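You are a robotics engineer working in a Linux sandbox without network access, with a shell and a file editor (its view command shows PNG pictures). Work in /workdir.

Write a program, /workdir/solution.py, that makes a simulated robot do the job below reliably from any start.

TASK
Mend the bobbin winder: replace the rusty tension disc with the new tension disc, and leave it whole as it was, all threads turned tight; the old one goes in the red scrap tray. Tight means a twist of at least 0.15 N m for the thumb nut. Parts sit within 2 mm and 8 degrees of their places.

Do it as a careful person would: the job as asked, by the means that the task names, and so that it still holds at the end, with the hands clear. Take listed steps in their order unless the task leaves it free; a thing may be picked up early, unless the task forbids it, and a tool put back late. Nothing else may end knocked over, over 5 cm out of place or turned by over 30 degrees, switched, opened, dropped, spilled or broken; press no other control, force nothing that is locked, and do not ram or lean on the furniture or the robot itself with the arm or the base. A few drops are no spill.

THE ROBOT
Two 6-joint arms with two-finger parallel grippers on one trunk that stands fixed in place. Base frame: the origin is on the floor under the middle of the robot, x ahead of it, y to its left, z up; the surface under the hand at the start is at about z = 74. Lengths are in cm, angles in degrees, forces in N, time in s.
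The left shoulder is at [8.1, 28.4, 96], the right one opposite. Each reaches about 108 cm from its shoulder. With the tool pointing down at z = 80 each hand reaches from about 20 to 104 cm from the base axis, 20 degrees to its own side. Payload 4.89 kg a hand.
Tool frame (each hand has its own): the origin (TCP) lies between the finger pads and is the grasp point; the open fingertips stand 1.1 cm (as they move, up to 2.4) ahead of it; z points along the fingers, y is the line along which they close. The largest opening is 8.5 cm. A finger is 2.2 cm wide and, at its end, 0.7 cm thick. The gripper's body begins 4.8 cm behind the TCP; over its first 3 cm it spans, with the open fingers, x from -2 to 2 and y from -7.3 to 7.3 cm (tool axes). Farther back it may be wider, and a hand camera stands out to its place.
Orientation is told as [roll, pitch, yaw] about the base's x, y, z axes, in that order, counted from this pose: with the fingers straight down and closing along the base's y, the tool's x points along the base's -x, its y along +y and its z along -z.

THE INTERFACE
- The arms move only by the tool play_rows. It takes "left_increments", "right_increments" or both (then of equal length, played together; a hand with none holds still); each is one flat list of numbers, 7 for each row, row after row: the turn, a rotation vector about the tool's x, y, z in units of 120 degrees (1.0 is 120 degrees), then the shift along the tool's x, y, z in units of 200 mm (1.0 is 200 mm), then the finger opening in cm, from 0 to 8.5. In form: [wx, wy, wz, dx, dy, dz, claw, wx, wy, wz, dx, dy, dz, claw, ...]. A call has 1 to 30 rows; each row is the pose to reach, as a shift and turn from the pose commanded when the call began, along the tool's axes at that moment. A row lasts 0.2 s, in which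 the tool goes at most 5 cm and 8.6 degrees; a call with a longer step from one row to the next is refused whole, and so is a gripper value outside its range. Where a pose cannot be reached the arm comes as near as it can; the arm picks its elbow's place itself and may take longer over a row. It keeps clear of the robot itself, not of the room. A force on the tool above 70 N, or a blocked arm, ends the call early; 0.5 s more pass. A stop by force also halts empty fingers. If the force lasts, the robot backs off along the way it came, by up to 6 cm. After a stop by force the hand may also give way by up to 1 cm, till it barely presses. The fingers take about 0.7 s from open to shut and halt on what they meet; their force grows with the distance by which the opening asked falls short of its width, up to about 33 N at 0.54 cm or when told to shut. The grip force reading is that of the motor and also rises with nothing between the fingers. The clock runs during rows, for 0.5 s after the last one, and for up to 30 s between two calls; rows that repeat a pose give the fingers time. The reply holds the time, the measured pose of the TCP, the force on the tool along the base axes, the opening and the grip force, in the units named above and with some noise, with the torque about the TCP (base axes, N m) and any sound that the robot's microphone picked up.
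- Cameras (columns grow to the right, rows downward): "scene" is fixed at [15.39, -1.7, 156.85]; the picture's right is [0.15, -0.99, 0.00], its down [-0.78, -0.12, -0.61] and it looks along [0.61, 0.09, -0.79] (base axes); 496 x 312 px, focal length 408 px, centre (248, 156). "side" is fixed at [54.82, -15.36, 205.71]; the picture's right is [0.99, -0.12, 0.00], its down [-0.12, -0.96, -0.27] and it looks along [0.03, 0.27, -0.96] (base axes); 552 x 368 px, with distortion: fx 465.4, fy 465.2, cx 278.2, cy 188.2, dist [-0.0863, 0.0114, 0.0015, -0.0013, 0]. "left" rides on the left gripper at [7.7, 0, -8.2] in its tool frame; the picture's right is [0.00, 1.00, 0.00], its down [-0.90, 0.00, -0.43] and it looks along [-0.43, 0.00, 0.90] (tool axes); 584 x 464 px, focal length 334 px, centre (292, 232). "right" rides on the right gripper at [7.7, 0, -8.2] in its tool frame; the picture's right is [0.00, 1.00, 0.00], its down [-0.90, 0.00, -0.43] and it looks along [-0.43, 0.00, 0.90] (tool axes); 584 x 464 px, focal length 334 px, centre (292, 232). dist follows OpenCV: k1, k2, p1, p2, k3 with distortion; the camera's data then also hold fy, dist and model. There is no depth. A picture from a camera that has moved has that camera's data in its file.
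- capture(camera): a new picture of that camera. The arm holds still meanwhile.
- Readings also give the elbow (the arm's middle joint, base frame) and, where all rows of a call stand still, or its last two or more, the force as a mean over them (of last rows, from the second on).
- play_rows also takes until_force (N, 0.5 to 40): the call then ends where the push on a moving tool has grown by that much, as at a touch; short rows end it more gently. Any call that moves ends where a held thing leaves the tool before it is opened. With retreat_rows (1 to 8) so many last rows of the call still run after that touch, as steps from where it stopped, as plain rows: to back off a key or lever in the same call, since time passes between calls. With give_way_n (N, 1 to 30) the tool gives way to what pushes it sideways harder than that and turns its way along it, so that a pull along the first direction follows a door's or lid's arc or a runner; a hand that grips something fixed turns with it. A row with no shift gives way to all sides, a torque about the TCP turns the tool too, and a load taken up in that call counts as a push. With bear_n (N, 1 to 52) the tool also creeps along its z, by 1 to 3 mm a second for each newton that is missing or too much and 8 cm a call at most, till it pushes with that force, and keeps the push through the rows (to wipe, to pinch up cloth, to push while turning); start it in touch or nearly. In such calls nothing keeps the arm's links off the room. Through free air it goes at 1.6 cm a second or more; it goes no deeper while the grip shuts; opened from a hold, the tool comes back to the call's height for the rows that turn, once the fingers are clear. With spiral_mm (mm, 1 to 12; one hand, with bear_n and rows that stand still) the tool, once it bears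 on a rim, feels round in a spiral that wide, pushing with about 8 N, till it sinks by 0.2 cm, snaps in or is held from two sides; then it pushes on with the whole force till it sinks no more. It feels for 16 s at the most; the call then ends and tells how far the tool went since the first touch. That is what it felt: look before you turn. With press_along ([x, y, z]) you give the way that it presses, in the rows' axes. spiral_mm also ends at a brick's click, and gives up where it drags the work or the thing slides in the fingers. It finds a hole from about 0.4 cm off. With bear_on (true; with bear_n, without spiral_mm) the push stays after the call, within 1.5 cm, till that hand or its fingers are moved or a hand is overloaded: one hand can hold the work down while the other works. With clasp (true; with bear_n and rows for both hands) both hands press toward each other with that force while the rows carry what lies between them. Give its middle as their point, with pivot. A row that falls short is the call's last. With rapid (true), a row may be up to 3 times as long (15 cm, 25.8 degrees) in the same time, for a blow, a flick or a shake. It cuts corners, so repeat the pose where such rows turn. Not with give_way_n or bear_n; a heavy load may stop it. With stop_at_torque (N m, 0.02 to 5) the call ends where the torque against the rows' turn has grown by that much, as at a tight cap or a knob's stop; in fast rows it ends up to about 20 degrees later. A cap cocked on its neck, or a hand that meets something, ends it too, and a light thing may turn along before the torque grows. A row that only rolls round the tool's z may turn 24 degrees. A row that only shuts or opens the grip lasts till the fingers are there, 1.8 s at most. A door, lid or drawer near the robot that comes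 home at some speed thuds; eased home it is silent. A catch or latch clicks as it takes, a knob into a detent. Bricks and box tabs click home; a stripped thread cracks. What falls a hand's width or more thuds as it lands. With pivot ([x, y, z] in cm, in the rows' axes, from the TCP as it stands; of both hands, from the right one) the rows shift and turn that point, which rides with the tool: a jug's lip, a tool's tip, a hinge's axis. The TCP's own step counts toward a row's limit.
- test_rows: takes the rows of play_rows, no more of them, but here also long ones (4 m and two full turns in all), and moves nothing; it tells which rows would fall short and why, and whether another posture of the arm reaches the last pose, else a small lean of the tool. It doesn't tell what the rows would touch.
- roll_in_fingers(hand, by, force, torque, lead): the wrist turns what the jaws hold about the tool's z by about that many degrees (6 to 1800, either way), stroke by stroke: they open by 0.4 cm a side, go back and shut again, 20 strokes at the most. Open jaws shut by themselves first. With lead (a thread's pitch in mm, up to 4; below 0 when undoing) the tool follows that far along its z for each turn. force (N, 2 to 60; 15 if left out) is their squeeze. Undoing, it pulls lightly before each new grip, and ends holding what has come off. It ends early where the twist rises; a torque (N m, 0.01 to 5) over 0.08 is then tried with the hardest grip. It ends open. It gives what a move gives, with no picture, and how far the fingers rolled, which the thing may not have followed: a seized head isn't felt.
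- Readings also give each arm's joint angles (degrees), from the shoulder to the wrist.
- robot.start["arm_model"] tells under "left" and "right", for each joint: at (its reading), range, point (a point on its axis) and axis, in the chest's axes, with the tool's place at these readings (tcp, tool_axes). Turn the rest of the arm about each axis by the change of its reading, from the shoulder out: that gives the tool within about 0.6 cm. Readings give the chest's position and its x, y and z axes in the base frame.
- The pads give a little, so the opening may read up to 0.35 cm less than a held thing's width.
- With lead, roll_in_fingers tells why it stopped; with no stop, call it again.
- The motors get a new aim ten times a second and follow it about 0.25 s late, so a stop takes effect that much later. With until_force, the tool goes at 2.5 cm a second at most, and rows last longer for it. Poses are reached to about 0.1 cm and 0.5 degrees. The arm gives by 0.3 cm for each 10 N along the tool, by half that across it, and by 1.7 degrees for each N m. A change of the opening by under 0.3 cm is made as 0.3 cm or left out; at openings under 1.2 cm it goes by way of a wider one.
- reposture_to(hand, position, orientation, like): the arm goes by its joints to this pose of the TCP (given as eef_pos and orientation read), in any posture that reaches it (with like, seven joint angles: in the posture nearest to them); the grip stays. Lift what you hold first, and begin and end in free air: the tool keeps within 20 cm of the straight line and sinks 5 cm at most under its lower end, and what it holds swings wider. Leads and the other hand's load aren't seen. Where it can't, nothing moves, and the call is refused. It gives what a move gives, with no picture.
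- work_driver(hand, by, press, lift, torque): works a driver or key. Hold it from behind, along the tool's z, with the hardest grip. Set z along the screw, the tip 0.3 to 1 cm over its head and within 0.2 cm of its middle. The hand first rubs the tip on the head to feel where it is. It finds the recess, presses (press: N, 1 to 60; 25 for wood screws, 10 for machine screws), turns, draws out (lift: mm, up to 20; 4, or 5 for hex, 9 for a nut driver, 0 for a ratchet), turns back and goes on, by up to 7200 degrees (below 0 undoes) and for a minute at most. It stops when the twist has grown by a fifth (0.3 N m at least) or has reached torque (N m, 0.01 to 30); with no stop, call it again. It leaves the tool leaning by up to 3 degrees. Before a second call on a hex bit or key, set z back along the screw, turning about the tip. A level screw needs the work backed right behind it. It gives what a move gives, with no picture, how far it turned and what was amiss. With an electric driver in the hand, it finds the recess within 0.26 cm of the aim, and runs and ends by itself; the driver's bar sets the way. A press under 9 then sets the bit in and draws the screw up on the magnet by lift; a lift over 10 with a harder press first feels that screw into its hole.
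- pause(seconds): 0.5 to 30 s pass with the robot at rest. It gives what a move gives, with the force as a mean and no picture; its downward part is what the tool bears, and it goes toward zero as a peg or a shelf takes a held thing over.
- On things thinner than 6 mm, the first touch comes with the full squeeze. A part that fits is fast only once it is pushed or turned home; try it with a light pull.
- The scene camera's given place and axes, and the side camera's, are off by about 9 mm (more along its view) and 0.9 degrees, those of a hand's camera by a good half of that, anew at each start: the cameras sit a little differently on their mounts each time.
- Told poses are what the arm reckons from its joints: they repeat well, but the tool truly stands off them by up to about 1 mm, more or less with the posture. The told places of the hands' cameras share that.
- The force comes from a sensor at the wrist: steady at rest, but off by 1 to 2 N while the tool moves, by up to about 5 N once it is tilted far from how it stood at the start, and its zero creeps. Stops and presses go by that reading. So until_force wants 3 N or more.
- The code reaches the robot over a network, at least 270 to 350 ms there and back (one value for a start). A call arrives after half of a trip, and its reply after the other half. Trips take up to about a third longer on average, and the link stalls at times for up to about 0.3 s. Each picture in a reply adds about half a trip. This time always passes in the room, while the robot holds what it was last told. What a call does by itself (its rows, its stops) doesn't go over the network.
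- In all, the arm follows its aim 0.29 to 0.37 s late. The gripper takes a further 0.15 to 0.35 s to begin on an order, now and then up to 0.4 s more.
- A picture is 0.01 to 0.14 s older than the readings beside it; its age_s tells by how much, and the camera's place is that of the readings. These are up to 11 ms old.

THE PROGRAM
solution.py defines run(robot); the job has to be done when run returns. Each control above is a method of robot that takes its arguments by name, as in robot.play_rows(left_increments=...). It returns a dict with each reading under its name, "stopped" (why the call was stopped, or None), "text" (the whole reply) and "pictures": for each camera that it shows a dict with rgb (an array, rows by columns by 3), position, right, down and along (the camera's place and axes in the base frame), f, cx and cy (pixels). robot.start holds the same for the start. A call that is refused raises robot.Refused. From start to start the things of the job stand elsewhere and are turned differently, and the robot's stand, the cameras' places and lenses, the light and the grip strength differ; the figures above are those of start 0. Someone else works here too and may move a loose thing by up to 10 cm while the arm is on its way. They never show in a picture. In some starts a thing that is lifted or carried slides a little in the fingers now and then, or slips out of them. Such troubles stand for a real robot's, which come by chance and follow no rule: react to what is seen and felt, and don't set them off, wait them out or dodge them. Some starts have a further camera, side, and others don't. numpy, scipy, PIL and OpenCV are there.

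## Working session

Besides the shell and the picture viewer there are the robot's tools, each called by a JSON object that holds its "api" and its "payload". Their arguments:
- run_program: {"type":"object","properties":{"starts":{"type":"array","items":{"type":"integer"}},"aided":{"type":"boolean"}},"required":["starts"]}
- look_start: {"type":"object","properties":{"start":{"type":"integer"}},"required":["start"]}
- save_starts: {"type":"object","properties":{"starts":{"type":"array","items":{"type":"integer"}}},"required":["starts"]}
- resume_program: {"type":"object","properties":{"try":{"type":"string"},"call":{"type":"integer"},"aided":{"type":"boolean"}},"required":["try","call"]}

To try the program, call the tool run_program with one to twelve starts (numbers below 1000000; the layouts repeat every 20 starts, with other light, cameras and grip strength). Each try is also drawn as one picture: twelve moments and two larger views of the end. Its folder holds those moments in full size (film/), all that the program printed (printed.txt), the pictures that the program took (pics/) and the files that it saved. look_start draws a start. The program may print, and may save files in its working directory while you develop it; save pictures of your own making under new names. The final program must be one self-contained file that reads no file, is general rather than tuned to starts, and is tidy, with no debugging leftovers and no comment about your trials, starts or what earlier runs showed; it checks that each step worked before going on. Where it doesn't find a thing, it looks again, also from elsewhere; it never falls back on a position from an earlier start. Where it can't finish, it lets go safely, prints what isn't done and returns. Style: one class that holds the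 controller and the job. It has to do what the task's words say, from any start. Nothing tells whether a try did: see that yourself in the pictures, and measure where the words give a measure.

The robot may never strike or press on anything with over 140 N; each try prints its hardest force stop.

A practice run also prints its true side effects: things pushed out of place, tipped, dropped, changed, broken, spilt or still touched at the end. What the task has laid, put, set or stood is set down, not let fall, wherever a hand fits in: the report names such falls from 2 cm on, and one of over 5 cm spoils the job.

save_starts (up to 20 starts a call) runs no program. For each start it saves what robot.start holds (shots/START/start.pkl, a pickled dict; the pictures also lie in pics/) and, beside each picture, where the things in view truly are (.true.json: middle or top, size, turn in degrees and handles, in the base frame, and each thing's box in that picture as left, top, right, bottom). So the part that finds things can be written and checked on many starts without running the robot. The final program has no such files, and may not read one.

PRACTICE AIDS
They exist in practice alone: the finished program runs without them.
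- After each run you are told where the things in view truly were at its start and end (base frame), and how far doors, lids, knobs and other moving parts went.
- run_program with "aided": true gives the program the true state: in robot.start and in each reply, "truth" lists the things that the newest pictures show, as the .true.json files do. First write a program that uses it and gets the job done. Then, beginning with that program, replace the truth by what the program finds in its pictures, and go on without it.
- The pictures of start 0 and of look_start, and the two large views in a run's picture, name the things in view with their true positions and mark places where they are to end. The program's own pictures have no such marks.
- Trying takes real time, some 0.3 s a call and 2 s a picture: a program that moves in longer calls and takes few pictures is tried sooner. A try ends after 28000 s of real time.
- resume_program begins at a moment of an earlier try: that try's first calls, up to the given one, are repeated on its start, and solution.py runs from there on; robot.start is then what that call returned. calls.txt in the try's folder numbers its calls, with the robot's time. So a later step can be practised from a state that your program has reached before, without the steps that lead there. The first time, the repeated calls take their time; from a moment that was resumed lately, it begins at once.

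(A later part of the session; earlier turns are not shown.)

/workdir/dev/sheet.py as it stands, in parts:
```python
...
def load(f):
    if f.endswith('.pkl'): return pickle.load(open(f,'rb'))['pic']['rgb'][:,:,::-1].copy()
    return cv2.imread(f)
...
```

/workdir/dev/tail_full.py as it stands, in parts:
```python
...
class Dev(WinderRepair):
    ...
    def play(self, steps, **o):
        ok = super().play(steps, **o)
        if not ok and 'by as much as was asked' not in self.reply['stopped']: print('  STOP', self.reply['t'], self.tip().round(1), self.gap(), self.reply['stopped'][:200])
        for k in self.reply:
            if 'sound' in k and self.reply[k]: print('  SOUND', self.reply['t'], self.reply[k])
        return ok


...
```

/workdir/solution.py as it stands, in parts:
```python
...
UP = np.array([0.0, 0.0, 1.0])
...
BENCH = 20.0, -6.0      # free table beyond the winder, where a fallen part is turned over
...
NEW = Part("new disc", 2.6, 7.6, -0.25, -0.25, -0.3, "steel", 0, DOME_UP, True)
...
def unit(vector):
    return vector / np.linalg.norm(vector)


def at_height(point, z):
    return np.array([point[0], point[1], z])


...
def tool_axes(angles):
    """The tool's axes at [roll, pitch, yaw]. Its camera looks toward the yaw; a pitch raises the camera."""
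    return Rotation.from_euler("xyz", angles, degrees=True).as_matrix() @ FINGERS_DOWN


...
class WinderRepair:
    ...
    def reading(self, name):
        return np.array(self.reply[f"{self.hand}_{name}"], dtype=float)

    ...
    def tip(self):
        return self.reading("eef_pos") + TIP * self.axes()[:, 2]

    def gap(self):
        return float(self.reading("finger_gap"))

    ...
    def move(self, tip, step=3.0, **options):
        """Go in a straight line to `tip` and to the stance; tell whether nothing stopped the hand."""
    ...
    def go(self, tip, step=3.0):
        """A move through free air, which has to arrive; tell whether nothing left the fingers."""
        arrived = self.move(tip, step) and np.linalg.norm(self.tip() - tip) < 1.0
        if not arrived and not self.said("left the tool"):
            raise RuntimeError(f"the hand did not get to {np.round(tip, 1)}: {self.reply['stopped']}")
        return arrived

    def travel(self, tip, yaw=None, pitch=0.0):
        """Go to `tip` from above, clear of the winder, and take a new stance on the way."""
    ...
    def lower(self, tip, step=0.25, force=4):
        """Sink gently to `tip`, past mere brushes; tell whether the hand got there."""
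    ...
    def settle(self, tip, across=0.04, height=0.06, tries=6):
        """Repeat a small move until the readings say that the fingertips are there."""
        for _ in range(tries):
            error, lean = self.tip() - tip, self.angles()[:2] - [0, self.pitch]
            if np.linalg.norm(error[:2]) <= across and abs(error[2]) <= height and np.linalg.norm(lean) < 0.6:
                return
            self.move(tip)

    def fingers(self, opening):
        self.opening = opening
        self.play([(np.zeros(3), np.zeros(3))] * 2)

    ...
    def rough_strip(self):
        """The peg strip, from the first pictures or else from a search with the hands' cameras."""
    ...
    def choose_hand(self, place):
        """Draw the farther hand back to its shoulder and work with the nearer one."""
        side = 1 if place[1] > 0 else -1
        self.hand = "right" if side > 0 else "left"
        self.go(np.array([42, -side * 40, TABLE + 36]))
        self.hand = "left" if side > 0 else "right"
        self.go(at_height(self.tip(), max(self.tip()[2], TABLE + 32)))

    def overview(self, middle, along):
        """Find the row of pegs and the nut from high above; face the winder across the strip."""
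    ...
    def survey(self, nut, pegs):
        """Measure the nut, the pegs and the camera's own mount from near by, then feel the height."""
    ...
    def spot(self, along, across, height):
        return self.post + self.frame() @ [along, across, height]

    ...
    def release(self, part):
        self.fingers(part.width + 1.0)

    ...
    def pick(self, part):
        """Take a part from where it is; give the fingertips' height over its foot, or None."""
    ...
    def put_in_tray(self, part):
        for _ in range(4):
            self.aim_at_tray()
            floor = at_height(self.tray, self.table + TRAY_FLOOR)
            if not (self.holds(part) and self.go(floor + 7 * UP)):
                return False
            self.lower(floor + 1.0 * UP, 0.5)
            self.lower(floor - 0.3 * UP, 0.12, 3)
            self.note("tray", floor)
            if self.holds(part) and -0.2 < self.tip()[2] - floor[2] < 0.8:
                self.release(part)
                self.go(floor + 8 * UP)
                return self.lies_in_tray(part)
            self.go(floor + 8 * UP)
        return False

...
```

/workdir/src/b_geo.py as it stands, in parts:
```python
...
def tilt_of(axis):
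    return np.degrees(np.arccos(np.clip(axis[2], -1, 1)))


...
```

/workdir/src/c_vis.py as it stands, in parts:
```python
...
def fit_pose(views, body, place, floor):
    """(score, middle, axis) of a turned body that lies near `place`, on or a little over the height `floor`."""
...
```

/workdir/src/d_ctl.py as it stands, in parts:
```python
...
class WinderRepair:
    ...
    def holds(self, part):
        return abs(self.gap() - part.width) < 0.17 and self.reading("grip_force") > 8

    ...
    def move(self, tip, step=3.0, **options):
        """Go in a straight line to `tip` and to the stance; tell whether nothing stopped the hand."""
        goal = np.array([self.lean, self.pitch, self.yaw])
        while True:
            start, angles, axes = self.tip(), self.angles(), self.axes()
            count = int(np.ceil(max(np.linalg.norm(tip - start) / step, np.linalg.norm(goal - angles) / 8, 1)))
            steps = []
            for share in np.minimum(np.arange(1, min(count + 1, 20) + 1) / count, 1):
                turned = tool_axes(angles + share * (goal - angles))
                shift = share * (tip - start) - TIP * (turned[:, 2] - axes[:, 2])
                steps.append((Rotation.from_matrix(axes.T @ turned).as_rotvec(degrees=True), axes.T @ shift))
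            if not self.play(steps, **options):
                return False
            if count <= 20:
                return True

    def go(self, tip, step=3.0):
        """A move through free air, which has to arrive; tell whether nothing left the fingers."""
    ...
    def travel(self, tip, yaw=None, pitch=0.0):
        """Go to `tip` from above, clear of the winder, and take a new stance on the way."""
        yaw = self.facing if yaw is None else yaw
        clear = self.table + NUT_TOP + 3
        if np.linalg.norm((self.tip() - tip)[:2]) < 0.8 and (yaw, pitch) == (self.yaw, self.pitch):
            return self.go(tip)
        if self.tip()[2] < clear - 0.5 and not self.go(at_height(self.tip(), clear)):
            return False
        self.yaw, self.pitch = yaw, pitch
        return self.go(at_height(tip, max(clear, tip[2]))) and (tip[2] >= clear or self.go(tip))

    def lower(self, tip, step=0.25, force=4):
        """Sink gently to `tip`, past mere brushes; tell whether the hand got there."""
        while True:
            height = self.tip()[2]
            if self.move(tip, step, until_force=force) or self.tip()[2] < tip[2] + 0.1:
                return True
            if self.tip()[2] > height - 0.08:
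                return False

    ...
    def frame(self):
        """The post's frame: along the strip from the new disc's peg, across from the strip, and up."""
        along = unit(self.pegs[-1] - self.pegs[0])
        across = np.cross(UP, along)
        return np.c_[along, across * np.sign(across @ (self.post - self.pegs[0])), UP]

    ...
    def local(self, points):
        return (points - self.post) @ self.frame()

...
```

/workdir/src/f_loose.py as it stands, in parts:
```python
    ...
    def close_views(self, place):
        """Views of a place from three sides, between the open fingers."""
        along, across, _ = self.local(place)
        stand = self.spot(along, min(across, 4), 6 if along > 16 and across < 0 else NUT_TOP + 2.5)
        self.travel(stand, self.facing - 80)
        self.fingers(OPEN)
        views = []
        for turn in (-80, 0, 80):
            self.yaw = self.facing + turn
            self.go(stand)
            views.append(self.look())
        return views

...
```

View /workdir/runs/030_start0/film.png

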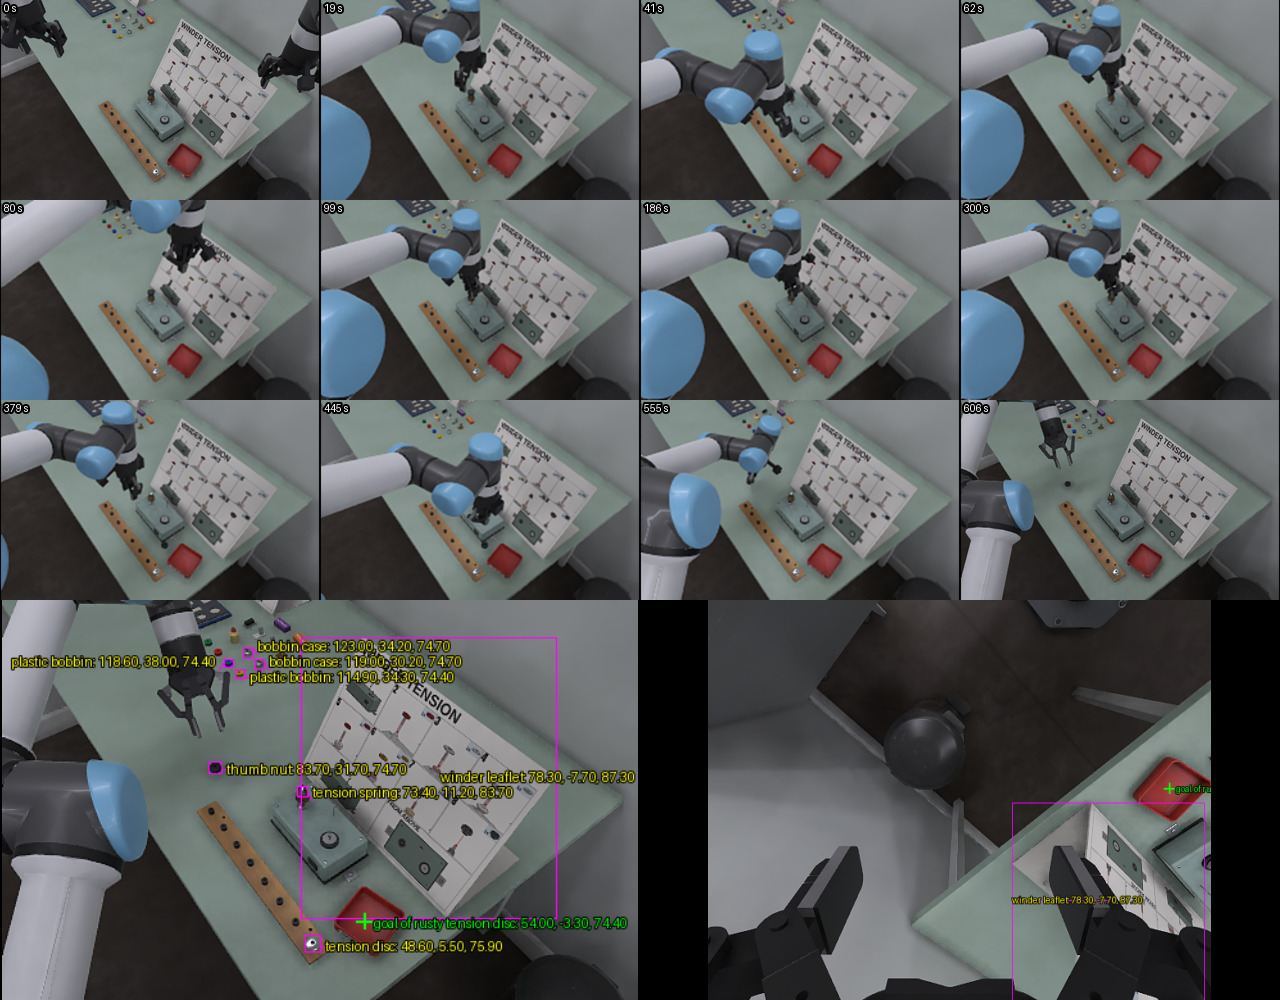

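```bash
cd /workdir; sed -n 168,204p runs/030_start0/calls.txt | tr '\n' ';'; echo; tail -5 runs/030_start0/full.txt; ls runs/030_start0/pics | tail -4; python3 - <<'E'
import json
J=json.load(open('/workdir/runs/030_start0/log.json'))
print(J['log'][-1]['tip'],J['log'][-1]['axes'])
J=json.load(open('/workdir/runs/030_start2/log.json'))
print(J['log'][-1]['tip'],J['log'][-1]['axes'])
E
cat runs/030_start0/pics/$(ls runs/030_start0/pics | grep left.json | tail -1) | head -30
```

```text
168 552.8 s play_rows;169 555.1 s play_rows;170 558.6 s play_rows;171 563.6 s play_rows;172 565.2 s play_rows;173 566.7 s play_rows;174 568.5 s play_rows;175 570.5 s play_rows;176 572.5 s play_rows;177 574.5 s play_rows;178 575.7 s play_rows;179 576.9 s play_rows;180 578.1 s play_rows;181 579.4 s play_rows;182 580.6 s play_rows;183 581.8 s play_rows;184 583.0 s play_rows;185 584.2 s play_rows;186 585.4 s play_rows;187 586.6 s play_rows;188 587.9 s play_rows;189 589.1 s play_rows;190 590.4 s play_rows;191 591.6 s play_rows;192 592.8 s play_rows;193 594.0 s play_rows;194 595.2 s play_rows;195 596.4 s play_rows;196 597.6 s play_rows;197 598.9 s play_rows;198 600.3 s play_rows;199 601.5 s play_rows;200 602.7 s play_rows;201 604.1 s play_rows;202 605.4 s play_rows;203 605.7 s capture;204 606.1 s capture;
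503 laid thumb nut: e -0.01 -0.03 up +0.04 F [-0. -1.  0.] gap 2.48 yaw -5 stopped in row 3 
526 found#2 thumb nut: [20.  -6.   0.6] tilt 178 az -135 s 2.72 sss [('thumb', 180)]
553 loose grip thumb nut: e +0.04 +0.03 up +0.06 F [ 1. -1.  3.] gap 2.48 yaw 90 
567 laid thumb nut: e +0.82 -0.05 up +0.49 F [-1.  1. -2.] gap 2.48 yaw 90 stopped in row 3 
    see failed []
237_left.json
237_left.png
238_scene.json
238_scene.png
[80.53139763148943, 29.4845491365371, 88.04300028926436] [[-0.7049903305723955, -0.47285013505831136, -0.5285843202127375], [-0.33475402088353795, 0.8789171074880856, -0.3397711931095413], [0.6252426563357053, -0.06258967918206726, -0.7779165461398526]]
[87.38530174767823, -19.620010930768, 84.81006579676138] [[0.9822737857780999, 0.18735181629242442, -0.006124271800740426], [0.18737874600902782, -0.9822789228962849, 0.0041621121799999645], [-0.0052359638314195805, -0.005235892058122897, -0.9999725846827563]]
{"position": [80.75, 30.52, 101.05], "right": [-0.4726, 0.8789, -0.0641], "down": [0.864, 0.4478, -0.2297], "along": [-0.1732, -0.1639, -0.9711], "f": 333.5, "cx": 292.0, "cy": 232.0, "age_s": 0.035}
```

```bash
cd /workdir
cat > dev/x3.py <<'E'
def run(robot):
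    job = Dev(robot)
    middle, along = job.rough_strip(); job.choose_hand(middle); job.survey(*job.overview(middle, along))
    job.note = lambda *a: None
    bench = job.spot(*BENCH, 0)
    job.pick(NEW); job.travel(bench + 3 * UP); job.lower(bench - .3 * UP, .15, 3)
    print('laid', (job.tip() - bench).round(2)); job.release(NEW); job.go(bench + 1.5 * UP)
    def disc():
        T = [t for t in robot.capture(camera=job.hand).get('truth') or [] if t['name'].startswith('tension disc') and np.linalg.norm((t['centre'] - bench)[:2]) < 6]
        return T[0] if T else None
    def st(): return f"z{job.tip()[2] - bench[2]:+.2f} F{job.reading('wrist_force')[2]:.0f} g{job.gap():.2f} {job.reading('grip_force'):.0f}N"
    off = None
    for press, short in ((0, .6), (0, .1), (0, .2), (0, .3), (.3, .1), (.3, .2), (.3, .3), (.6, .1), (.6, .2), (.6, .3), (0, .05), (.3, .05)):
        job.fingers(6); job.go(bench + 5 * UP); d = disc()
        if d:
            if off is None: off = at_height(bench - d['centre'], 0)
            bench[:2] = (d['centre'] + off)[:2]
        job.fingers(3.1); job.settle(bench + .8 * UP, .04, .2)
        job.lower(bench - .3 * UP, .1, 3); a = st()
        if press: job.move(job.tip() - press * UP, .1)
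        b = st(); job.fingers(2.6 - short); c = st() + (' STOP' if job.reply['stopped'] else '')
        job.move(bench + 1.5 * UP, .2); e = st() + (' left' if job.reply['stopped'] else ''); d2 = disc()
        print(press, short, d and d['tilt'], '|', a, '|', b, '|', c, '|', e, d2 and (d2['centre'][2], d2['tilt']))
        job.lower(bench - .1 * UP, .15, 3); job.fingers(3.6); job.go(bench + 1.5 * UP)
E
sed '/^def run/,$d' dev/tail_full.py | sed "s/if not ok and 'by as much/if not ok and 'left the' not in self.reply['stopped'] and 'by as much/" > /tmp/t.py; cat src/*.py /tmp/t.py dev/x3.py > solution.py; python3 -m py_compile solution.py
```

```text
(no output)
```

{"api": "run_program", "payload": {"starts": [3,12], "aided": true}}

```text
start 3: the program ran to its end; ended at 431 s after 243 calls; force stops 0; side effects: none; picture: runs/031_start3/film.png
truly, at the start (base frame, cm): tension disc middle [41.5, 5.4, 75.9], turned -135.0 degrees; tension disc middle [66.3, 11.2, 82.0], turned -135.0 degrees; felt washer middle [66.3, 11.2, 82.4], turned -135.0 degrees; brass washer middle [66.3, 11.2, 82.8], turned -135.0 degrees; tension spring middle [66.3, 11.2, 83.7], turned -135.0 degrees; thumb nut middle [66.3, 11.2, 85.1], turned -135.0 degrees; rusty tension disc middle [66.3, 11.2, 81.7], turned -135.0 degrees; red scrap tray top [52.4, -7.4, 74.4], turned -56.0 degrees; scrap tray middle [52.4, -7.4, 75.2], turned -146.0 degrees; winder leaflet middle [78.7, -9.4, 87.3], turned -142.0 degrees
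truly, at the end (base frame, cm): tension disc middle [76.0, 29.6, 74.2], turned -150.0 degrees; tension disc middle [66.3, 11.2, 82.0], turned -135.0 degrees; brass washer middle [66.3, 11.2, 82.8], turned -135.0 degrees; thumb nut middle [66.3, 11.2, 85.1], turned -135.0 degrees; red scrap tray top [52.4, -7.4, 74.4], turned -56.0 degrees; plastic bobbin middle [107.8, 34.3, 74.4], turned -143.0 degrees; bobbin case middle [111.9, 30.2, 74.7], turned -130.0 degrees; plastic bobbin middle [111.5, 38.0, 74.4], turned -139.0 degrees; winder leaflet middle [78.7, -9.4, 87.3], turned -142.0 degrees; bobbin case middle [115.9, 34.2, 74.7], turned -143.0 degrees; hemming foot middle [116.7, 25.5, 75.2], turned -130.0 degrees; scrap tray middle [52.4, -7.4, 75.2], turned -146.0 degrees; zip foot middle [120.4, 29.2, 75.2], turned -132.0 degrees
laid [-0.   -0.04 -0.  ]
0 0.6 180 | z-0.02 F1 g3.08 0N | z-0.02 F1 g3.08 0N | z+0.24 F6 g2.00 1N | z+1.21 F0 g1.96 0N None
0 0.1 180 | z-0.03 F1 g3.08 0N | z-0.03 F1 g3.08 0N | z+0.04 F2 g2.48 0N | z+1.39 F-0 g2.48 0N None
0 0.2 None | z-0.01 F1 g3.08 0N | z-0.01 F1 g3.08 0N | z+0.08 F2 g2.44 1N | z+1.35 F0 g2.40 0N (74.2, 180)
0 0.3 None | z-0.01 F2 g3.12 0N | z-0.01 F2 g3.12 0N | z+0.10 F3 g2.32 0N | z+1.40 F-0 g2.32 0N (74.2, 180)
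0.3 0.1 180 | z-0.02 F1 g3.12 0N | z-0.03 F7 g3.12 0N | z+0.01 F9 g2.56 0N | z+1.16 F-0 g2.56 0N (74.2, 180)
0.3 0.2 180 | z-0.04 F1 g3.16 1N | z-0.04 F7 g3.16 0N | z+0.07 F9 g2.40 5N | z+1.05 F0 g2.48 0N (74.2, 180)
0.3 0.3 180 | z-0.04 F2 g3.08 0N | z-0.04 F7 g3.08 0N | z+0.13 F1 g2.28 0N STOP | z+1.43 F0 g2.28 0N (74.2, 180)
0.6 0.1 180 | z-0.03 F1 g3.08 0N | z-0.04 F13 g3.12 1N | z+0.09 F15 g2.32 8N | z+0.80 F0 g2.52 0N (74.2, 180)
0.6 0.2 180 | z-0.02 F1 g3.12 0N | z-0.03 F13 g3.16 1N | z+0.02 F14 g2.48 3N | z+0.81 F0 g2.36 0N None
0.6 0.3 180 | z-0.04 F1 g3.08 0N | z-0.05 F13 g3.12 2N | z+0.12 F22 g2.24 16N | z+0.74 F0 g2.28 0N left (74.2, 180)
0 0.05 180 | z-0.02 F1 g3.08 0N | z-0.02 F1 g3.08 0N | z+0.02 F2 g2.56 0N | z+1.44 F-0 g2.56 0N None
0.3 0.05 None | z-0.03 F1 g3.16 0N | z-0.03 F7 g3.16 0N | z+0.06 F9 g2.40 6N | z+1.14 F0 g2.56 0N (74.2, 180)

start 12: the program ran to its end; ended at 477 s after 264 calls; force stops 0; side effects: none; picture: runs/031_start12/film.png
truly, at the start (base frame, cm): tension disc middle [48.2, -25.5, 75.9], turned 180.0 degrees; tension disc middle [69.8, -39.0, 82.0], turned 180.0 degrees; brass washer middle [69.8, -39.0, 82.8], turned 180.0 degrees; tension spring middle [69.8, -39.0, 83.7], turned 180.0 degrees; thumb nut middle [69.8, -39.0, 85.1], turned 180.0 degrees; rusty tension disc middle [69.8, -39.0, 81.7], turned 180.0 degrees; red scrap tray top [46.6, -36.8, 74.4], turned -106.0 degrees; winder leaflet middle [62.8, -64.5, 87.3], turned 161.0 degrees; scrap tray middle [46.6, -36.8, 75.2], turned 164.0 degrees
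truly, at the end (base frame, cm): 
laid [-0.04  0.04  0.02]
0 0.6 180 | z-0.01 F2 g3.07 0N | z-0.01 F2 g3.07 0N | z+0.24 F5 g2.00 0N | z+1.22 F-1 g2.00 0N (74.2, 180)
0 0.1 180 | z+0.00 F1 g3.07 0N | z+0.00 F1 g3.07 0N | z+0.07 F2 g2.52 1N | z+1.37 F-0 g2.49 0N None
0 0.2 180 | z-0.01 F1 g3.13 0N | z-0.01 F1 g3.13 0N | z+0.11 F3 g2.44 0N | z+1.32 F-1 g2.41 0N None
0 0.3 None | z-0.02 F1 g3.13 0N | z-0.02 F1 g3.13 0N | z+0.15 F3 g2.32 0N | z+1.34 F-0 g2.32 0N (74.2, 180)
0.3 0.1 180 | z-0.02 F1 g3.13 0N | z-0.03 F6 g3.13 1N | z+0.02 F8 g2.55 1N | z+1.16 F0 g2.55 0N (74.2, 180)
0.3 0.2 180 | z-0.01 F2 g3.07 0N | z-0.01 F6 g3.07 1N | z+0.23 F3 g2.52 0N STOP | z+1.42 F-0 g2.49 0N (74.2, 180)
0.3 0.3 180 | z+0.00 F1 g3.07 0N | z-0.01 F6 g3.13 1N | z+0.18 F8 g2.20 4N | z+0.56 F-1 g2.35 0N left None
0.6 0.1 None | z-0.01 F1 g3.07 0N | z-0.02 F12 g3.13 2N | z+0.03 F9 g2.52 11N | z+0.47 F-0 g2.29 0N left (74.2, 180)
0.6 0.2 180 | z-0.01 F0 g3.07 0N | z-0.01 F10 g3.13 1N | z+0.27 F4 g2.12 0N STOP | z+1.29 F-1 g2.41 0N (74.2, 180)
0.6 0.3 180 | z+0.00 F0 g3.07 0N | z-0.02 F11 g3.16 2N | z+0.17 F14 g2.20 9N | z+0.44 F-1 g2.35 0N left None
0 0.05 180 | z+0.00 F0 g3.16 0N | z+0.00 F0 g3.16 0N | z+0.05 F2 g2.55 0N | z+1.44 F-0 g2.55 0N None
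0.3 0.05 None | z+0.00 F1 g3.16 0N | z+0.00 F6 g3.16 0N | z+0.03 F7 g2.61 1N | z+1.14 F0 g2.61 0N (74.2, 180)
```

```bash
cd /workdir
python3 - <<'E'
import re
p='/workdir/src/d_ctl.py'; s=open(p).read()
s=s.replace('''        while True:
            start, angles, axes = self.tip(), self.angles(), self.axes()''','''        for _ in range(4):
            start, angles, axes = self.tip(), self.angles(), self.axes()''')
s=s.replace('''            if count <= 20:
                return True
''','''            if count <= 20:
                break
        return True
''')
old=s[s.index('        if self.tip()[2] < clear - 0.5 and not'):s.index('    def lower(self')]
new='''        self.pitch = 0.0
        if (self.tip()[2] < clear - 0.5 or abs(self.angles()[1]) > 2) and not self.go(at_height(self.tip(), clear)):
            return False
        self.yaw = yaw
        if not self.go(at_height(tip, max(clear, tip[2]))):
            return False
        self.pitch = pitch
        return (tip[2] >= clear and not pitch) or self.go(tip)

'''
s=s.replace(old,new)
open(p,'w').write(s)
E
cat > dev/x3.py <<'E'
def run(robot):
    job = Dev(robot)
    middle, along = job.rough_strip(); job.choose_hand(middle); job.survey(*job.overview(middle, along))
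    job.note = lambda *a: None
    bench = job.spot(*BENCH, 0)
    job.pick(NEW); job.travel(bench + 3 * UP); job.lower(bench - .3 * UP, .15, 3)
    job.release(NEW); job.go(bench + 1.5 * UP)
    def disc():
        T = [t for t in robot.capture(camera=job.hand).get('truth') or [] if t['name'].startswith('tension disc') and np.linalg.norm((t['centre'] - bench)[:2]) < 6]
        return T[0] if T else None
    def st(): return f"z{(job.tip() - 1.1 * job.axes()[:, 0])[2] - bench[2]:+.2f} F{job.reading('wrist_force')[2] - f0:.0f} g{job.gap():.2f} {job.reading('grip_force'):.0f}N"
    off = None
    for pitch, back, short in ((45, .2, .3), (60, 0, .3), (60, .2, .3), (60, .4, .3), (60, .2, .6), (68, 0, .3), (68, .25, .3), (68, .5, .3), (68, .25, .6), (68, .25, .15)):
        job.travel(bench + 5 * UP, 100, pitch); job.fingers(6); d = disc()
        if d:
            if off is None: off = at_height(bench - d['centre'], 0)
            bench[:2] = (d['centre'] + off)[:2]
        x, _, z = tool_axes([0, pitch, 100]).T
        tip = bench + back * unit(at_height(z, 0)) + 1.1 * x
        job.fingers(3.2); job.go(tip + .8 * UP); job.settle(tip + .8 * UP, .04, .2); f0 = job.reading('wrist_force')[2]
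        job.lower(tip - .4 * UP, .1, 3); a = st()
        job.fingers(2.6 - short); c = st() + (' STOP' if job.reply['stopped'] else '')
        job.move(tip + 1.5 * UP, .2); e = st() + (' left' if job.reply['stopped'] else ''); d2 = disc()
        print(pitch, back, short, d and d['tilt'], '|', a, '|', c, '|', e, d2 and (d2['centre'][2], d2['tilt']))
        job.lower(tip - .1 * UP, .15, 3); job.fingers(3.6); job.go(tip + 1.5 * UP)
E
cat > dev/x.sh <<'E'
cd /workdir; sed '/^def run/,$d' dev/tail_full.py | sed "s/if not ok and 'by as much/if not ok and 'left the' not in self.reply['stopped'] and 'by as much/" > /tmp/t.py; cat src/*.py /tmp/t.py $1 > solution.py; python3 -m py_compile solution.py
E
sh dev/x.sh dev/x3.py
```

```text
(no output)
```

{"api": "run_program", "payload": {"starts": [3,12], "aided": true}}

```text
start 3: the program ran to its end; ended at 407 s after 231 calls; force stops 0; side effects: none; picture: runs/032_start3/film.png
truly, at the start (base frame, cm): tension disc middle [41.5, 5.4, 75.9], turned -135.0 degrees; tension disc middle [66.3, 11.2, 82.0], turned -135.0 degrees; felt washer middle [66.3, 11.2, 82.4], turned -135.0 degrees; brass washer middle [66.3, 11.2, 82.8], turned -135.0 degrees; tension spring middle [66.3, 11.2, 83.7], turned -135.0 degrees; thumb nut middle [66.3, 11.2, 85.1], turned -135.0 degrees; rusty tension disc middle [66.3, 11.2, 81.7], turned -135.0 degrees; red scrap tray top [52.4, -7.4, 74.4], turned -56.0 degrees; scrap tray middle [52.4, -7.4, 75.2], turned -146.0 degrees; winder leaflet middle [78.7, -9.4, 87.3], turned -142.0 degrees
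truly, at the end (base frame, cm): felt washer middle [66.3, 11.2, 81.4], turned -135.0 degrees; tension disc middle [76.5, 30.0, 74.2], turned -133.0 degrees; tension disc middle [66.3, 11.2, 82.0], turned -135.0 degrees; felt washer middle [66.3, 11.2, 82.4], turned -135.0 degrees; brass washer middle [66.3, 11.2, 82.8], turned -135.0 degrees; tension spring middle [66.3, 11.2, 83.7], turned -135.0 degrees; thumb nut middle [66.3, 11.2, 85.1], turned -135.0 degrees; rusty tension disc middle [66.3, 11.2, 81.7], turned -135.0 degrees; red scrap tray top [52.4, -7.4, 74.4], turned -56.0 degrees; plastic bobbin middle [107.8, 34.3, 74.4], turned -143.0 degrees; bobbin case middle [111.9, 30.2, 74.7], turned -130.0 degrees; plastic bobbin middle [111.5, 38.0, 74.4], turned -139.0 degrees; bobbin case middle [115.9, 34.2, 74.7], turned -143.0 degrees; winder leaflet middle [78.7, -9.4, 87.3], turned -142.0 degrees; hemming foot middle [116.7, 25.5, 75.2], turned -130.0 degrees; zip foot middle [120.4, 29.2, 75.2], turned -132.0 degrees
45 0.2 0.3 180 | z+0.01 F-0 g3.20 0N | z+0.07 F0 g2.48 0N | z+0.70 F-0 g2.28 0N left None
60 0 0.3 None | z+0.02 F1 g3.20 0N | z+0.26 F5 g1.93 2N | z+0.74 F-1 g2.04 0N left (74.2, 180)
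60 0.2 0.3 180 | z+0.02 F0 g3.16 0N | z+0.27 F8 g2.24 9N | z+0.64 F-0 g2.32 0N left None
60 0.4 0.3 180 | z+0.02 F0 g3.25 0N | z+0.31 F7 g2.12 7N | z+0.67 F-0 g2.28 0N left None
60 0.2 0.6 180 | z+0.01 F1 g3.16 0N | z+0.05 F1 g2.52 17N | z+1.47 F-0 g2.52 18N (75.6, 180)
68 0 0.3 None | z+0.03 F1 g3.25 0N | z+0.05 F0 g2.52 17N | z+1.50 F-1 g2.52 17N (75.6, 179)
68 0.25 0.3 180 | z+0.02 F1 g3.25 0N | z+0.05 F0 g2.52 17N | z+1.40 F-0 g2.52 18N (75.5, 180)
68 0.5 0.3 180 | z+0.03 F0 g3.25 0N | z+0.21 F6 g1.84 2N | z+1.34 F-0 g2.40 0N None
68 0.25 0.6 180 | z+0.03 F1 g3.20 0N | z+0.07 F1 g2.56 17N | z+1.44 F-1 g2.56 17N (75.5, 180)
68 0.25 0.15 None | z+0.04 F0 g3.25 0N | z+0.07 F1 g2.56 2N | z+1.41 F-0 g2.56 2N (75.5, 179)

start 12: the program ran to its end; ended at 416 s after 216 calls; force stops 0; side effects: none; picture: runs/032_start12/film.png
truly, at the start (base frame, cm): tension disc middle [48.2, -25.5, 75.9], turned 180.0 degrees; tension disc middle [69.8, -39.0, 82.0], turned 180.0 degrees; brass washer middle [69.8, -39.0, 82.8], turned 180.0 degrees; tension spring middle [69.8, -39.0, 83.7], turned 180.0 degrees; thumb nut middle [69.8, -39.0, 85.1], turned 180.0 degrees; rusty tension disc middle [69.8, -39.0, 81.7], turned 180.0 degrees; red scrap tray top [46.6, -36.8, 74.4], turned -106.0 degrees; winder leaflet middle [62.8, -64.5, 87.3], turned 161.0 degrees; scrap tray middle [46.6, -36.8, 75.2], turned 164.0 degrees
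truly, at the end (base frame, cm): tension disc middle [89.8, -34.2, 74.2], turned -171.0 degrees; brass washer middle [69.8, -39.0, 82.8], turned 180.0 degrees; thumb nut middle [69.8, -39.0, 85.1], turned 180.0 degrees; red scrap tray top [46.6, -36.8, 74.4], turned -106.0 degrees; plastic bobbin middle [115.5, -52.0, 74.4], turned 172.0 degrees; bobbin case middle [115.5, -57.8, 74.7], turned -175.0 degrees; plastic bobbin middle [120.7, -52.0, 74.4], turned 176.0 degrees; bobbin case middle [121.1, -57.8, 74.7], turned 172.0 degrees; winder leaflet middle [62.8, -64.5, 87.3], turned 161.0 degrees; hemming foot middle [115.5, -64.5, 75.2], turned -175.0 degrees; scrap tray middle [46.6, -36.8, 75.2], turned 164.0 degrees
45 0.2 0.3 180 | z-0.00 F1 g3.19 0N | z+0.04 F2 g2.49 21N | z+1.44 F-0 g2.49 20N (75.6, 180)
60 0 0.3 None | z-0.01 F2 g3.16 0N | z+0.03 F3 g2.49 21N | z+1.47 F-0 g2.49 20N (75.6, 179)
60 0.2 0.3 180 | z-0.00 F1 g3.25 0N | z+0.13 F1 g2.35 1N STOP | z+1.56 F-0 g2.35 0N (74.2, 180)
60 0.4 0.3 180 | z-0.00 F1 g3.25 0N | z+0.12 F2 g2.35 0N | z+1.37 F-1 g2.32 0N (74.2, 180)
60 0.2 0.6 180 | z-0.03 F0 g3.25 0N | z+0.29 F0 g2.00 0N STOP | z+1.43 F-0 g2.00 0N None
68 0 0.3 180 | z+0.01 F1 g3.25 0N | z+0.02 F1 g3.25 1N STOP | z+1.46 F-0 g2.35 1N (75.6, 180)
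68 0.25 0.3 None | z+0.01 F1 g3.25 0N | z+0.03 F0 g2.35 0N STOP | z+1.47 F-1 g2.35 0N (74.2, 180)
68 0.5 0.3 None | z+0.00 F1 g3.25 0N | z+0.05 F2 g2.29 0N STOP | z+1.48 F-1 g2.29 0N None
68 0.25 0.6 180 | z+0.00 F1 g3.19 0N | z+0.03 F0 g2.61 22N | z+1.47 F-0 g2.61 21N (75.6, 180)
68 0.25 0.15 180 | z-0.02 F1 g3.19 0N | z+0.01 F0 g2.61 35N | z+1.44 F-0 g2.61 35N (75.6, 180)
```

```bash
cd /workdir
cat > dev/x3.py <<'E'
def run(robot):
    job = Dev(robot)
    middle, along = job.rough_strip(); job.choose_hand(middle); job.survey(*job.overview(middle, along))
    job.note = lambda *a: None
    bench = job.spot(*BENCH, 0)
    job.pick(NEW); job.travel(bench + 3 * UP); job.lower(bench - .3 * UP, .15, 3)
    job.release(NEW); job.go(bench + 1.5 * UP)
    def disc():
        T = [t for t in robot.capture(camera=job.hand).get('truth') or [] if t['name'].startswith('tension disc') and np.linalg.norm((t['centre'] - bench)[:2]) < 9]
        return T[0] if T else None
    def st(): return f"z{(job.tip() - 1.1 * job.axes()[:, 0])[2] - bench[2]:+.2f} F{job.reading('wrist_force')[2] - f0:.0f} g{job.gap():.2f} {job.reading('grip_force'):.0f}N"
    off = None
    job.travel(bench + 5 * UP, 100, 20)
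    for short in (.3, .6):
      for pitch in (15, 25, 35, 45, 55):
        out = ''
        for back in (-.2, 0, .2):
            job.pitch = pitch; job.fingers(6)
            for h in (4, 3, 6, 2.5, 5):
                job.go(bench + h * UP); d = disc()
                if d: break
            if d:
                if off is None: off = at_height(bench - d['centre'], 0)
                bench[:2] = (d['centre'] + off)[:2]
            x, _, z = tool_axes([0, pitch, 100]).T
            tip = bench + back * unit(at_height(z, 0)) + 1.1 * x
            job.fingers(3.2); job.go(tip + .6 * UP); job.settle(tip + .6 * UP, .04, .2); f0 = job.reading('wrist_force')[2]
            job.lower(tip - .4 * UP, .1, 3)
            job.fingers(2.6 - short); c = st() + (' STOP' if job.reply['stopped'] else '')
            job.move(tip + 1.5 * UP, .2)
            out += f" | {d['tilt'] if d else '?'} {c} {'OK' if job.holds(NEW) else '--'}"
            job.lower(tip - .1 * UP, .15, 3); job.fingers(3.6); job.go(tip + 1.5 * UP)
        print(short, pitch, out)
E
sh dev/x.sh dev/x3.py
```

```text
(no output)
```

{"api": "run_program", "payload": {"starts": [3,12,4], "aided": true}}

```text
start 3: the program ran to its end; ended at 1072 s after 681 calls; force stops 0; side effects: none; picture: runs/033_start3/film.png
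truly, at the start (base frame, cm): tension disc middle [41.5, 5.4, 75.9], turned -135.0 degrees; tension disc middle [66.3, 11.2, 82.0], turned -135.0 degrees; felt washer middle [66.3, 11.2, 82.4], turned -135.0 degrees; brass washer middle [66.3, 11.2, 82.8], turned -135.0 degrees; tension spring middle [66.3, 11.2, 83.7], turned -135.0 degrees; thumb nut middle [66.3, 11.2, 85.1], turned -135.0 degrees; rusty tension disc middle [66.3, 11.2, 81.7], turned -135.0 degrees; red scrap tray top [52.4, -7.4, 74.4], turned -56.0 degrees; scrap tray middle [52.4, -7.4, 75.2], turned -146.0 degrees; winder leaflet middle [78.7, -9.4, 87.3], turned -142.0 degrees
truly, at the end (base frame, cm): 
0.3 15  | ? z+0.07 F3 g2.32 0N -- | ? z+0.10 F4 g2.36 1N -- | ? z+0.05 F3 g2.36 1N --
0.3 25  | 180 z+0.12 F3 g2.36 1N -- | 180 z+0.05 F2 g2.40 0N -- | ? z+0.02 F2 g2.36 0N --
0.3 35  | ? z+0.09 F9 g2.24 7N -- | ? z+0.02 F2 g2.32 0N -- | ? z+0.04 F2 g2.32 0N --
0.3 45  | ? z+0.06 F2 g2.36 0N -- | 180 z+0.08 F3 g2.40 1N -- | ? z+0.04 F2 g2.36 1N --
0.3 55  | ? z+0.20 F7 g2.04 2N -- | ? z+0.08 F2 g2.48 0N -- | ? z+0.02 F2 g2.32 0N --
0.6 15  | 180 z+0.28 F7 g1.68 2N -- | ? z+0.16 F4 g2.04 1N -- | 180 z+0.04 F4 g2.08 0N --
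0.6 25  | 180 z+0.22 F7 g2.00 0N -- | ? z+0.28 F7 g2.04 0N -- | ? z+0.11 F3 g2.04 1N --
0.6 35  | 180 z+0.03 F2 g2.48 17N OK | 180 z+0.00 F3 g2.48 16N OK | ? z+0.13 F4 g2.12 1N --
0.6 45  | ? z+0.03 F0 g2.48 17N OK | 180 z+0.03 F3 g2.48 16N OK | ? z+0.26 F7 g1.08 2N --
0.6 55  | ? z+0.17 F1 g2.12 0N STOP -- | 180 z+0.10 F4 g2.36 1N -- | ? z+0.07 F3 g2.04 0N --

start 12: the program ran to its end; ended at 999 s after 576 calls; force stops 0; side effects: none; picture: runs/033_start12/film.png
truly, at the start (base frame, cm): tension disc middle [48.2, -25.5, 75.9], turned 180.0 degrees; tension disc middle [69.8, -39.0, 82.0], turned 180.0 degrees; brass washer middle [69.8, -39.0, 82.8], turned 180.0 degrees; tension spring middle [69.8, -39.0, 83.7], turned 180.0 degrees; thumb nut middle [69.8, -39.0, 85.1], turned 180.0 degrees; rusty tension disc middle [69.8, -39.0, 81.7], turned 180.0 degrees; red scrap tray top [46.6, -36.8, 74.4], turned -106.0 degrees; winder leaflet middle [62.8, -64.5, 87.3], turned 161.0 degrees; scrap tray middle [46.6, -36.8, 75.2], turned 164.0 degrees
truly, at the end (base frame, cm): tension disc middle [86.3, -37.1, 74.2], turned -170.0 degrees; brass washer middle [69.8, -39.0, 82.8], turned 180.0 degrees; thumb nut middle [69.8, -39.0, 85.1], turned -180.0 degrees; red scrap tray top [46.6, -36.8, 74.4], turned -106.0 degrees; plastic bobbin middle [115.5, -52.0, 74.4], turned 172.0 degrees; winder leaflet middle [62.8, -64.5, 87.3], turned 161.0 degrees; bobbin case middle [115.5, -57.8, 74.7], turned -175.0 degrees; plastic bobbin middle [120.7, -52.0, 74.4], turned 176.0 degrees; scrap tray middle [46.6, -36.8, 75.2], turned 164.0 degrees; hemming foot middle [115.5, -64.5, 75.2], turned -175.0 degrees; bobbin case middle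 [121.1, -57.8, 74.7], turned 172.0 degrees
0.3 15  | 180 z+0.16 F3 g2.32 0N -- | 180 z+0.37 F1 g2.32 0N STOP -- | ? z+0.34 F2 g2.23 0N --
0.3 25  | 180 z+0.03 F1 g2.44 4N -- | ? z+0.30 F2 g2.35 0N STOP -- | 180 z+0.36 F-0 g2.29 0N STOP --
0.3 35  | 180 z+0.34 F2 g2.35 0N STOP -- | 180 z+0.22 F4 g2.00 0N -- | 180 z+0.24 F3 g1.97 0N --
0.3 45  | 180 z+0.04 F1 g2.35 1N -- | 180 z+0.22 F4 g2.00 1N -- | ? z+0.05 F1 g2.41 1N --
0.3 55  | 180 z+0.04 F1 g2.41 2N -- | 180 z+0.18 F-1 g2.29 0N STOP -- | 180 z+0.13 F3 g2.32 0N --
0.6 15  | ? z+0.24 F4 g2.00 1N -- | ? z+0.25 F4 g2.00 0N -- | ? z+0.23 F5 g1.80 1N --
0.6 25  | 180 z+0.30 F6 g2.00 0N -- | ? z+0.32 F4 g1.68 1N -- | ? z+0.21 F3 g2.09 0N --
0.6 35  | 180 z+0.27 F6 g1.68 1N -- | 180 z+0.17 F2 g2.03 0N -- | ? z+0.29 F7 g1.68 3N --
0.6 45  | 180 z+0.07 F2 g2.00 0N -- | 180 z+0.22 F4 g2.03 0N -- | 180 z+0.35 F2 g1.97 0N STOP --
0.6 55  | 180 z+0.05 F3 g2.03 0N -- | 180 z+0.26 F6 g1.71 1N -- | ? z+0.21 F4 g2.03 2N --

start 4: the program ran to its end; ended at 1047 s after 644 calls; force stops 0; side effects: none; picture: runs/033_start4/film.png
truly, at the start (base frame, cm): tension disc middle [45.0, 1.9, 75.9], turned -135.0 degrees; tension disc middle [69.9, 7.6, 82.0], turned -135.0 degrees; brass washer middle [69.9, 7.6, 82.8], turned -135.0 degrees; tension spring middle [69.9, 7.6, 83.7], turned -135.0 degrees; thumb nut middle [69.9, 7.6, 85.1], turned -135.0 degrees; rusty tension disc middle [69.9, 7.6, 81.7], turned -135.0 degrees; red scrap tray top [52.7, -9.9, 74.4], turned -39.0 degrees; scrap tray middle [52.7, -9.9, 75.2], turned -129.0 degrees
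truly, at the end (base frame, cm): 
0.3 15  | 180 z+0.13 F3 g2.21 0N -- | 180 z+0.10 F4 g2.41 1N -- | 180 z+0.05 F1 g2.35 1N --
0.3 25  | 180 z+0.05 F2 g2.41 1N -- | 180 z+0.12 F4 g2.31 0N -- | ? z+0.08 F2 g2.31 1N --
0.3 35  | 180 z+0.04 F2 g2.35 1N -- | 180 z+0.15 F4 g2.31 1N -- | ? z+0.13 F3 g2.31 1N --
0.3 45  | ? z+0.02 F2 g2.28 0N -- | 180 z+0.04 F2 g2.31 0N -- | ? z+0.05 F1 g2.35 1N --
0.3 55  | ? z+0.04 F1 g2.31 0N -- | ? z+0.03 F1 g2.31 0N -- | ? z+0.04 F1 g2.31 0N --
0.6 15  | 180 z+0.31 F6 g1.60 1N -- | 180 z+0.22 F4 g2.01 1N -- | 180 z+0.19 F4 g2.01 1N --
0.6 25  | 180 z+0.20 F4 g2.04 0N -- | ? z+0.34 F2 g2.01 0N STOP -- | ? z+0.18 F4 g2.07 0N --
0.6 35  | 180 z+0.16 F3 g2.04 0N -- | ? z+0.29 F7 g1.97 0N -- | 180 z+0.17 F4 g2.04 0N --
0.6 45  | ? z+0.17 F4 g2.04 0N -- | 180 z+0.06 F1 g2.04 0N -- | ? z+0.05 F2 g2.04 0N --
0.6 55  | ? z+0.04 F2 g2.04 0N -- | ? z+0.04 F2 g2.04 0N -- | ? z+0.04 F2 g2.04 0N --
```

```bash
cd /workdir
cat > dev/x3.py <<'E'
def run(robot):
    job = Dev(robot)
    middle, along = job.rough_strip(); job.choose_hand(middle); job.survey(*job.overview(middle, along))
    job.note = lambda *a: None
    bench = job.spot(21, -11, 0)
    job.pick(NEW); job.travel(bench + 3 * UP); job.lower(bench - .3 * UP, .15, 3)
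    job.release(NEW); job.go(bench + 1.5 * UP)
    def see(place):
        views = job.close_views(place)
        (s, m, ax), p = max(((fit_pose(views, NEW.body, place + d, job.table), d) for d in (0,)), key=lambda f: f[0][0])
        T = [t for t in robot.capture(camera=job.hand).get('truth') or [] if t['name'].startswith('tension disc') and np.linalg.norm((t['centre'] - bench)[:2]) < 14]
        if s < 1.25 and T: m = np.array(T[0]['centre'])
        return at_height(m, job.table), f"{job.local(m)[:2].round(1)} s{s:.1f} t{tilt_of(ax):.0f} {T[0]['tilt'] if T else '?'}"
    at, txt = see(bench); way = 1
    for gap, bear in ((0, 5), (1.4, 5), (2.2, 5), (3.0, 2), (2.6, 3), (1.4, 10)):
        goal = at + way * 6 * job.frame()[:, 0]; way = -way
        job.travel(at + 2 * UP); job.fingers(gap); job.settle(at + 1 * UP); job.lower(at - .3 * UP, .12, 3); z = job.tip()[2] - at[2]
        job.move(at_height(goal, job.tip()[2]), .6, bear_n=bear); r = f"z{z:.2f} F{job.reading('wrist_force').round(0)} {job.reply['stopped']}"
        job.go(goal + 2 * UP); at, txt = see(goal)
        print('slide', gap, bear, r, 'goal', job.local(goal)[:2].round(1), txt)
    def st(): return f"z{(job.tip() - 1.1 * job.axes()[:, 0])[2] - bench[2]:+.2f} F{job.reading('wrist_force')[2] - f0:.0f} g{job.gap():.2f} {job.reading('grip_force'):.0f}N"
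    for k in range(10):
        pitch, back, short = 70, (.1, .25)[k % 2], (.3, .3, .6, .6)[k % 4]
        x, _, z = tool_axes([0, pitch, 100]).T
        tip = at + back * unit(at_height(z, 0)) + 1.1 * x
        job.travel(tip + 3 * UP, 100, pitch); job.fingers(3.2); job.go(tip + .6 * UP); job.settle(tip + .6 * UP, .04, .2); f0 = job.reading('wrist_force')[2]
        job.lower(tip - .4 * UP, .1, 3)
        job.fingers(2.6 - short); c = st() + (' STOP' if job.reply['stopped'] else '')
        job.move(tip + 2.5 * UP, .2); ok = job.holds(NEW)
        if ok:
            job.yaw, job.pitch = 100, -35; job.go(bench + 4 * UP); job.lower(bench - .3 * UP, .15, 3); c += f' laid {job.tip()[2] - bench[2]:.2f}'; at = bench
        job.fingers(3.6); job.go(job.tip() + 3 * UP)
        at, txt = see(at)
        print(back, short, c, 'OK' if ok else '--', txt)
E
python3 - <<'E'
p='/workdir/src/f_loose.py'; s=open(p).read()
s=s.replace("self.travel(stand, self.facing - 80)","self.travel(stand, self.facing - 55)").replace("for turn in (-80, 0, 80):","for turn in (-55, 15, 85):")
open(p,'w').write(s)
E
sh dev/x.sh dev/x3.py
```

```text
(no output)
```

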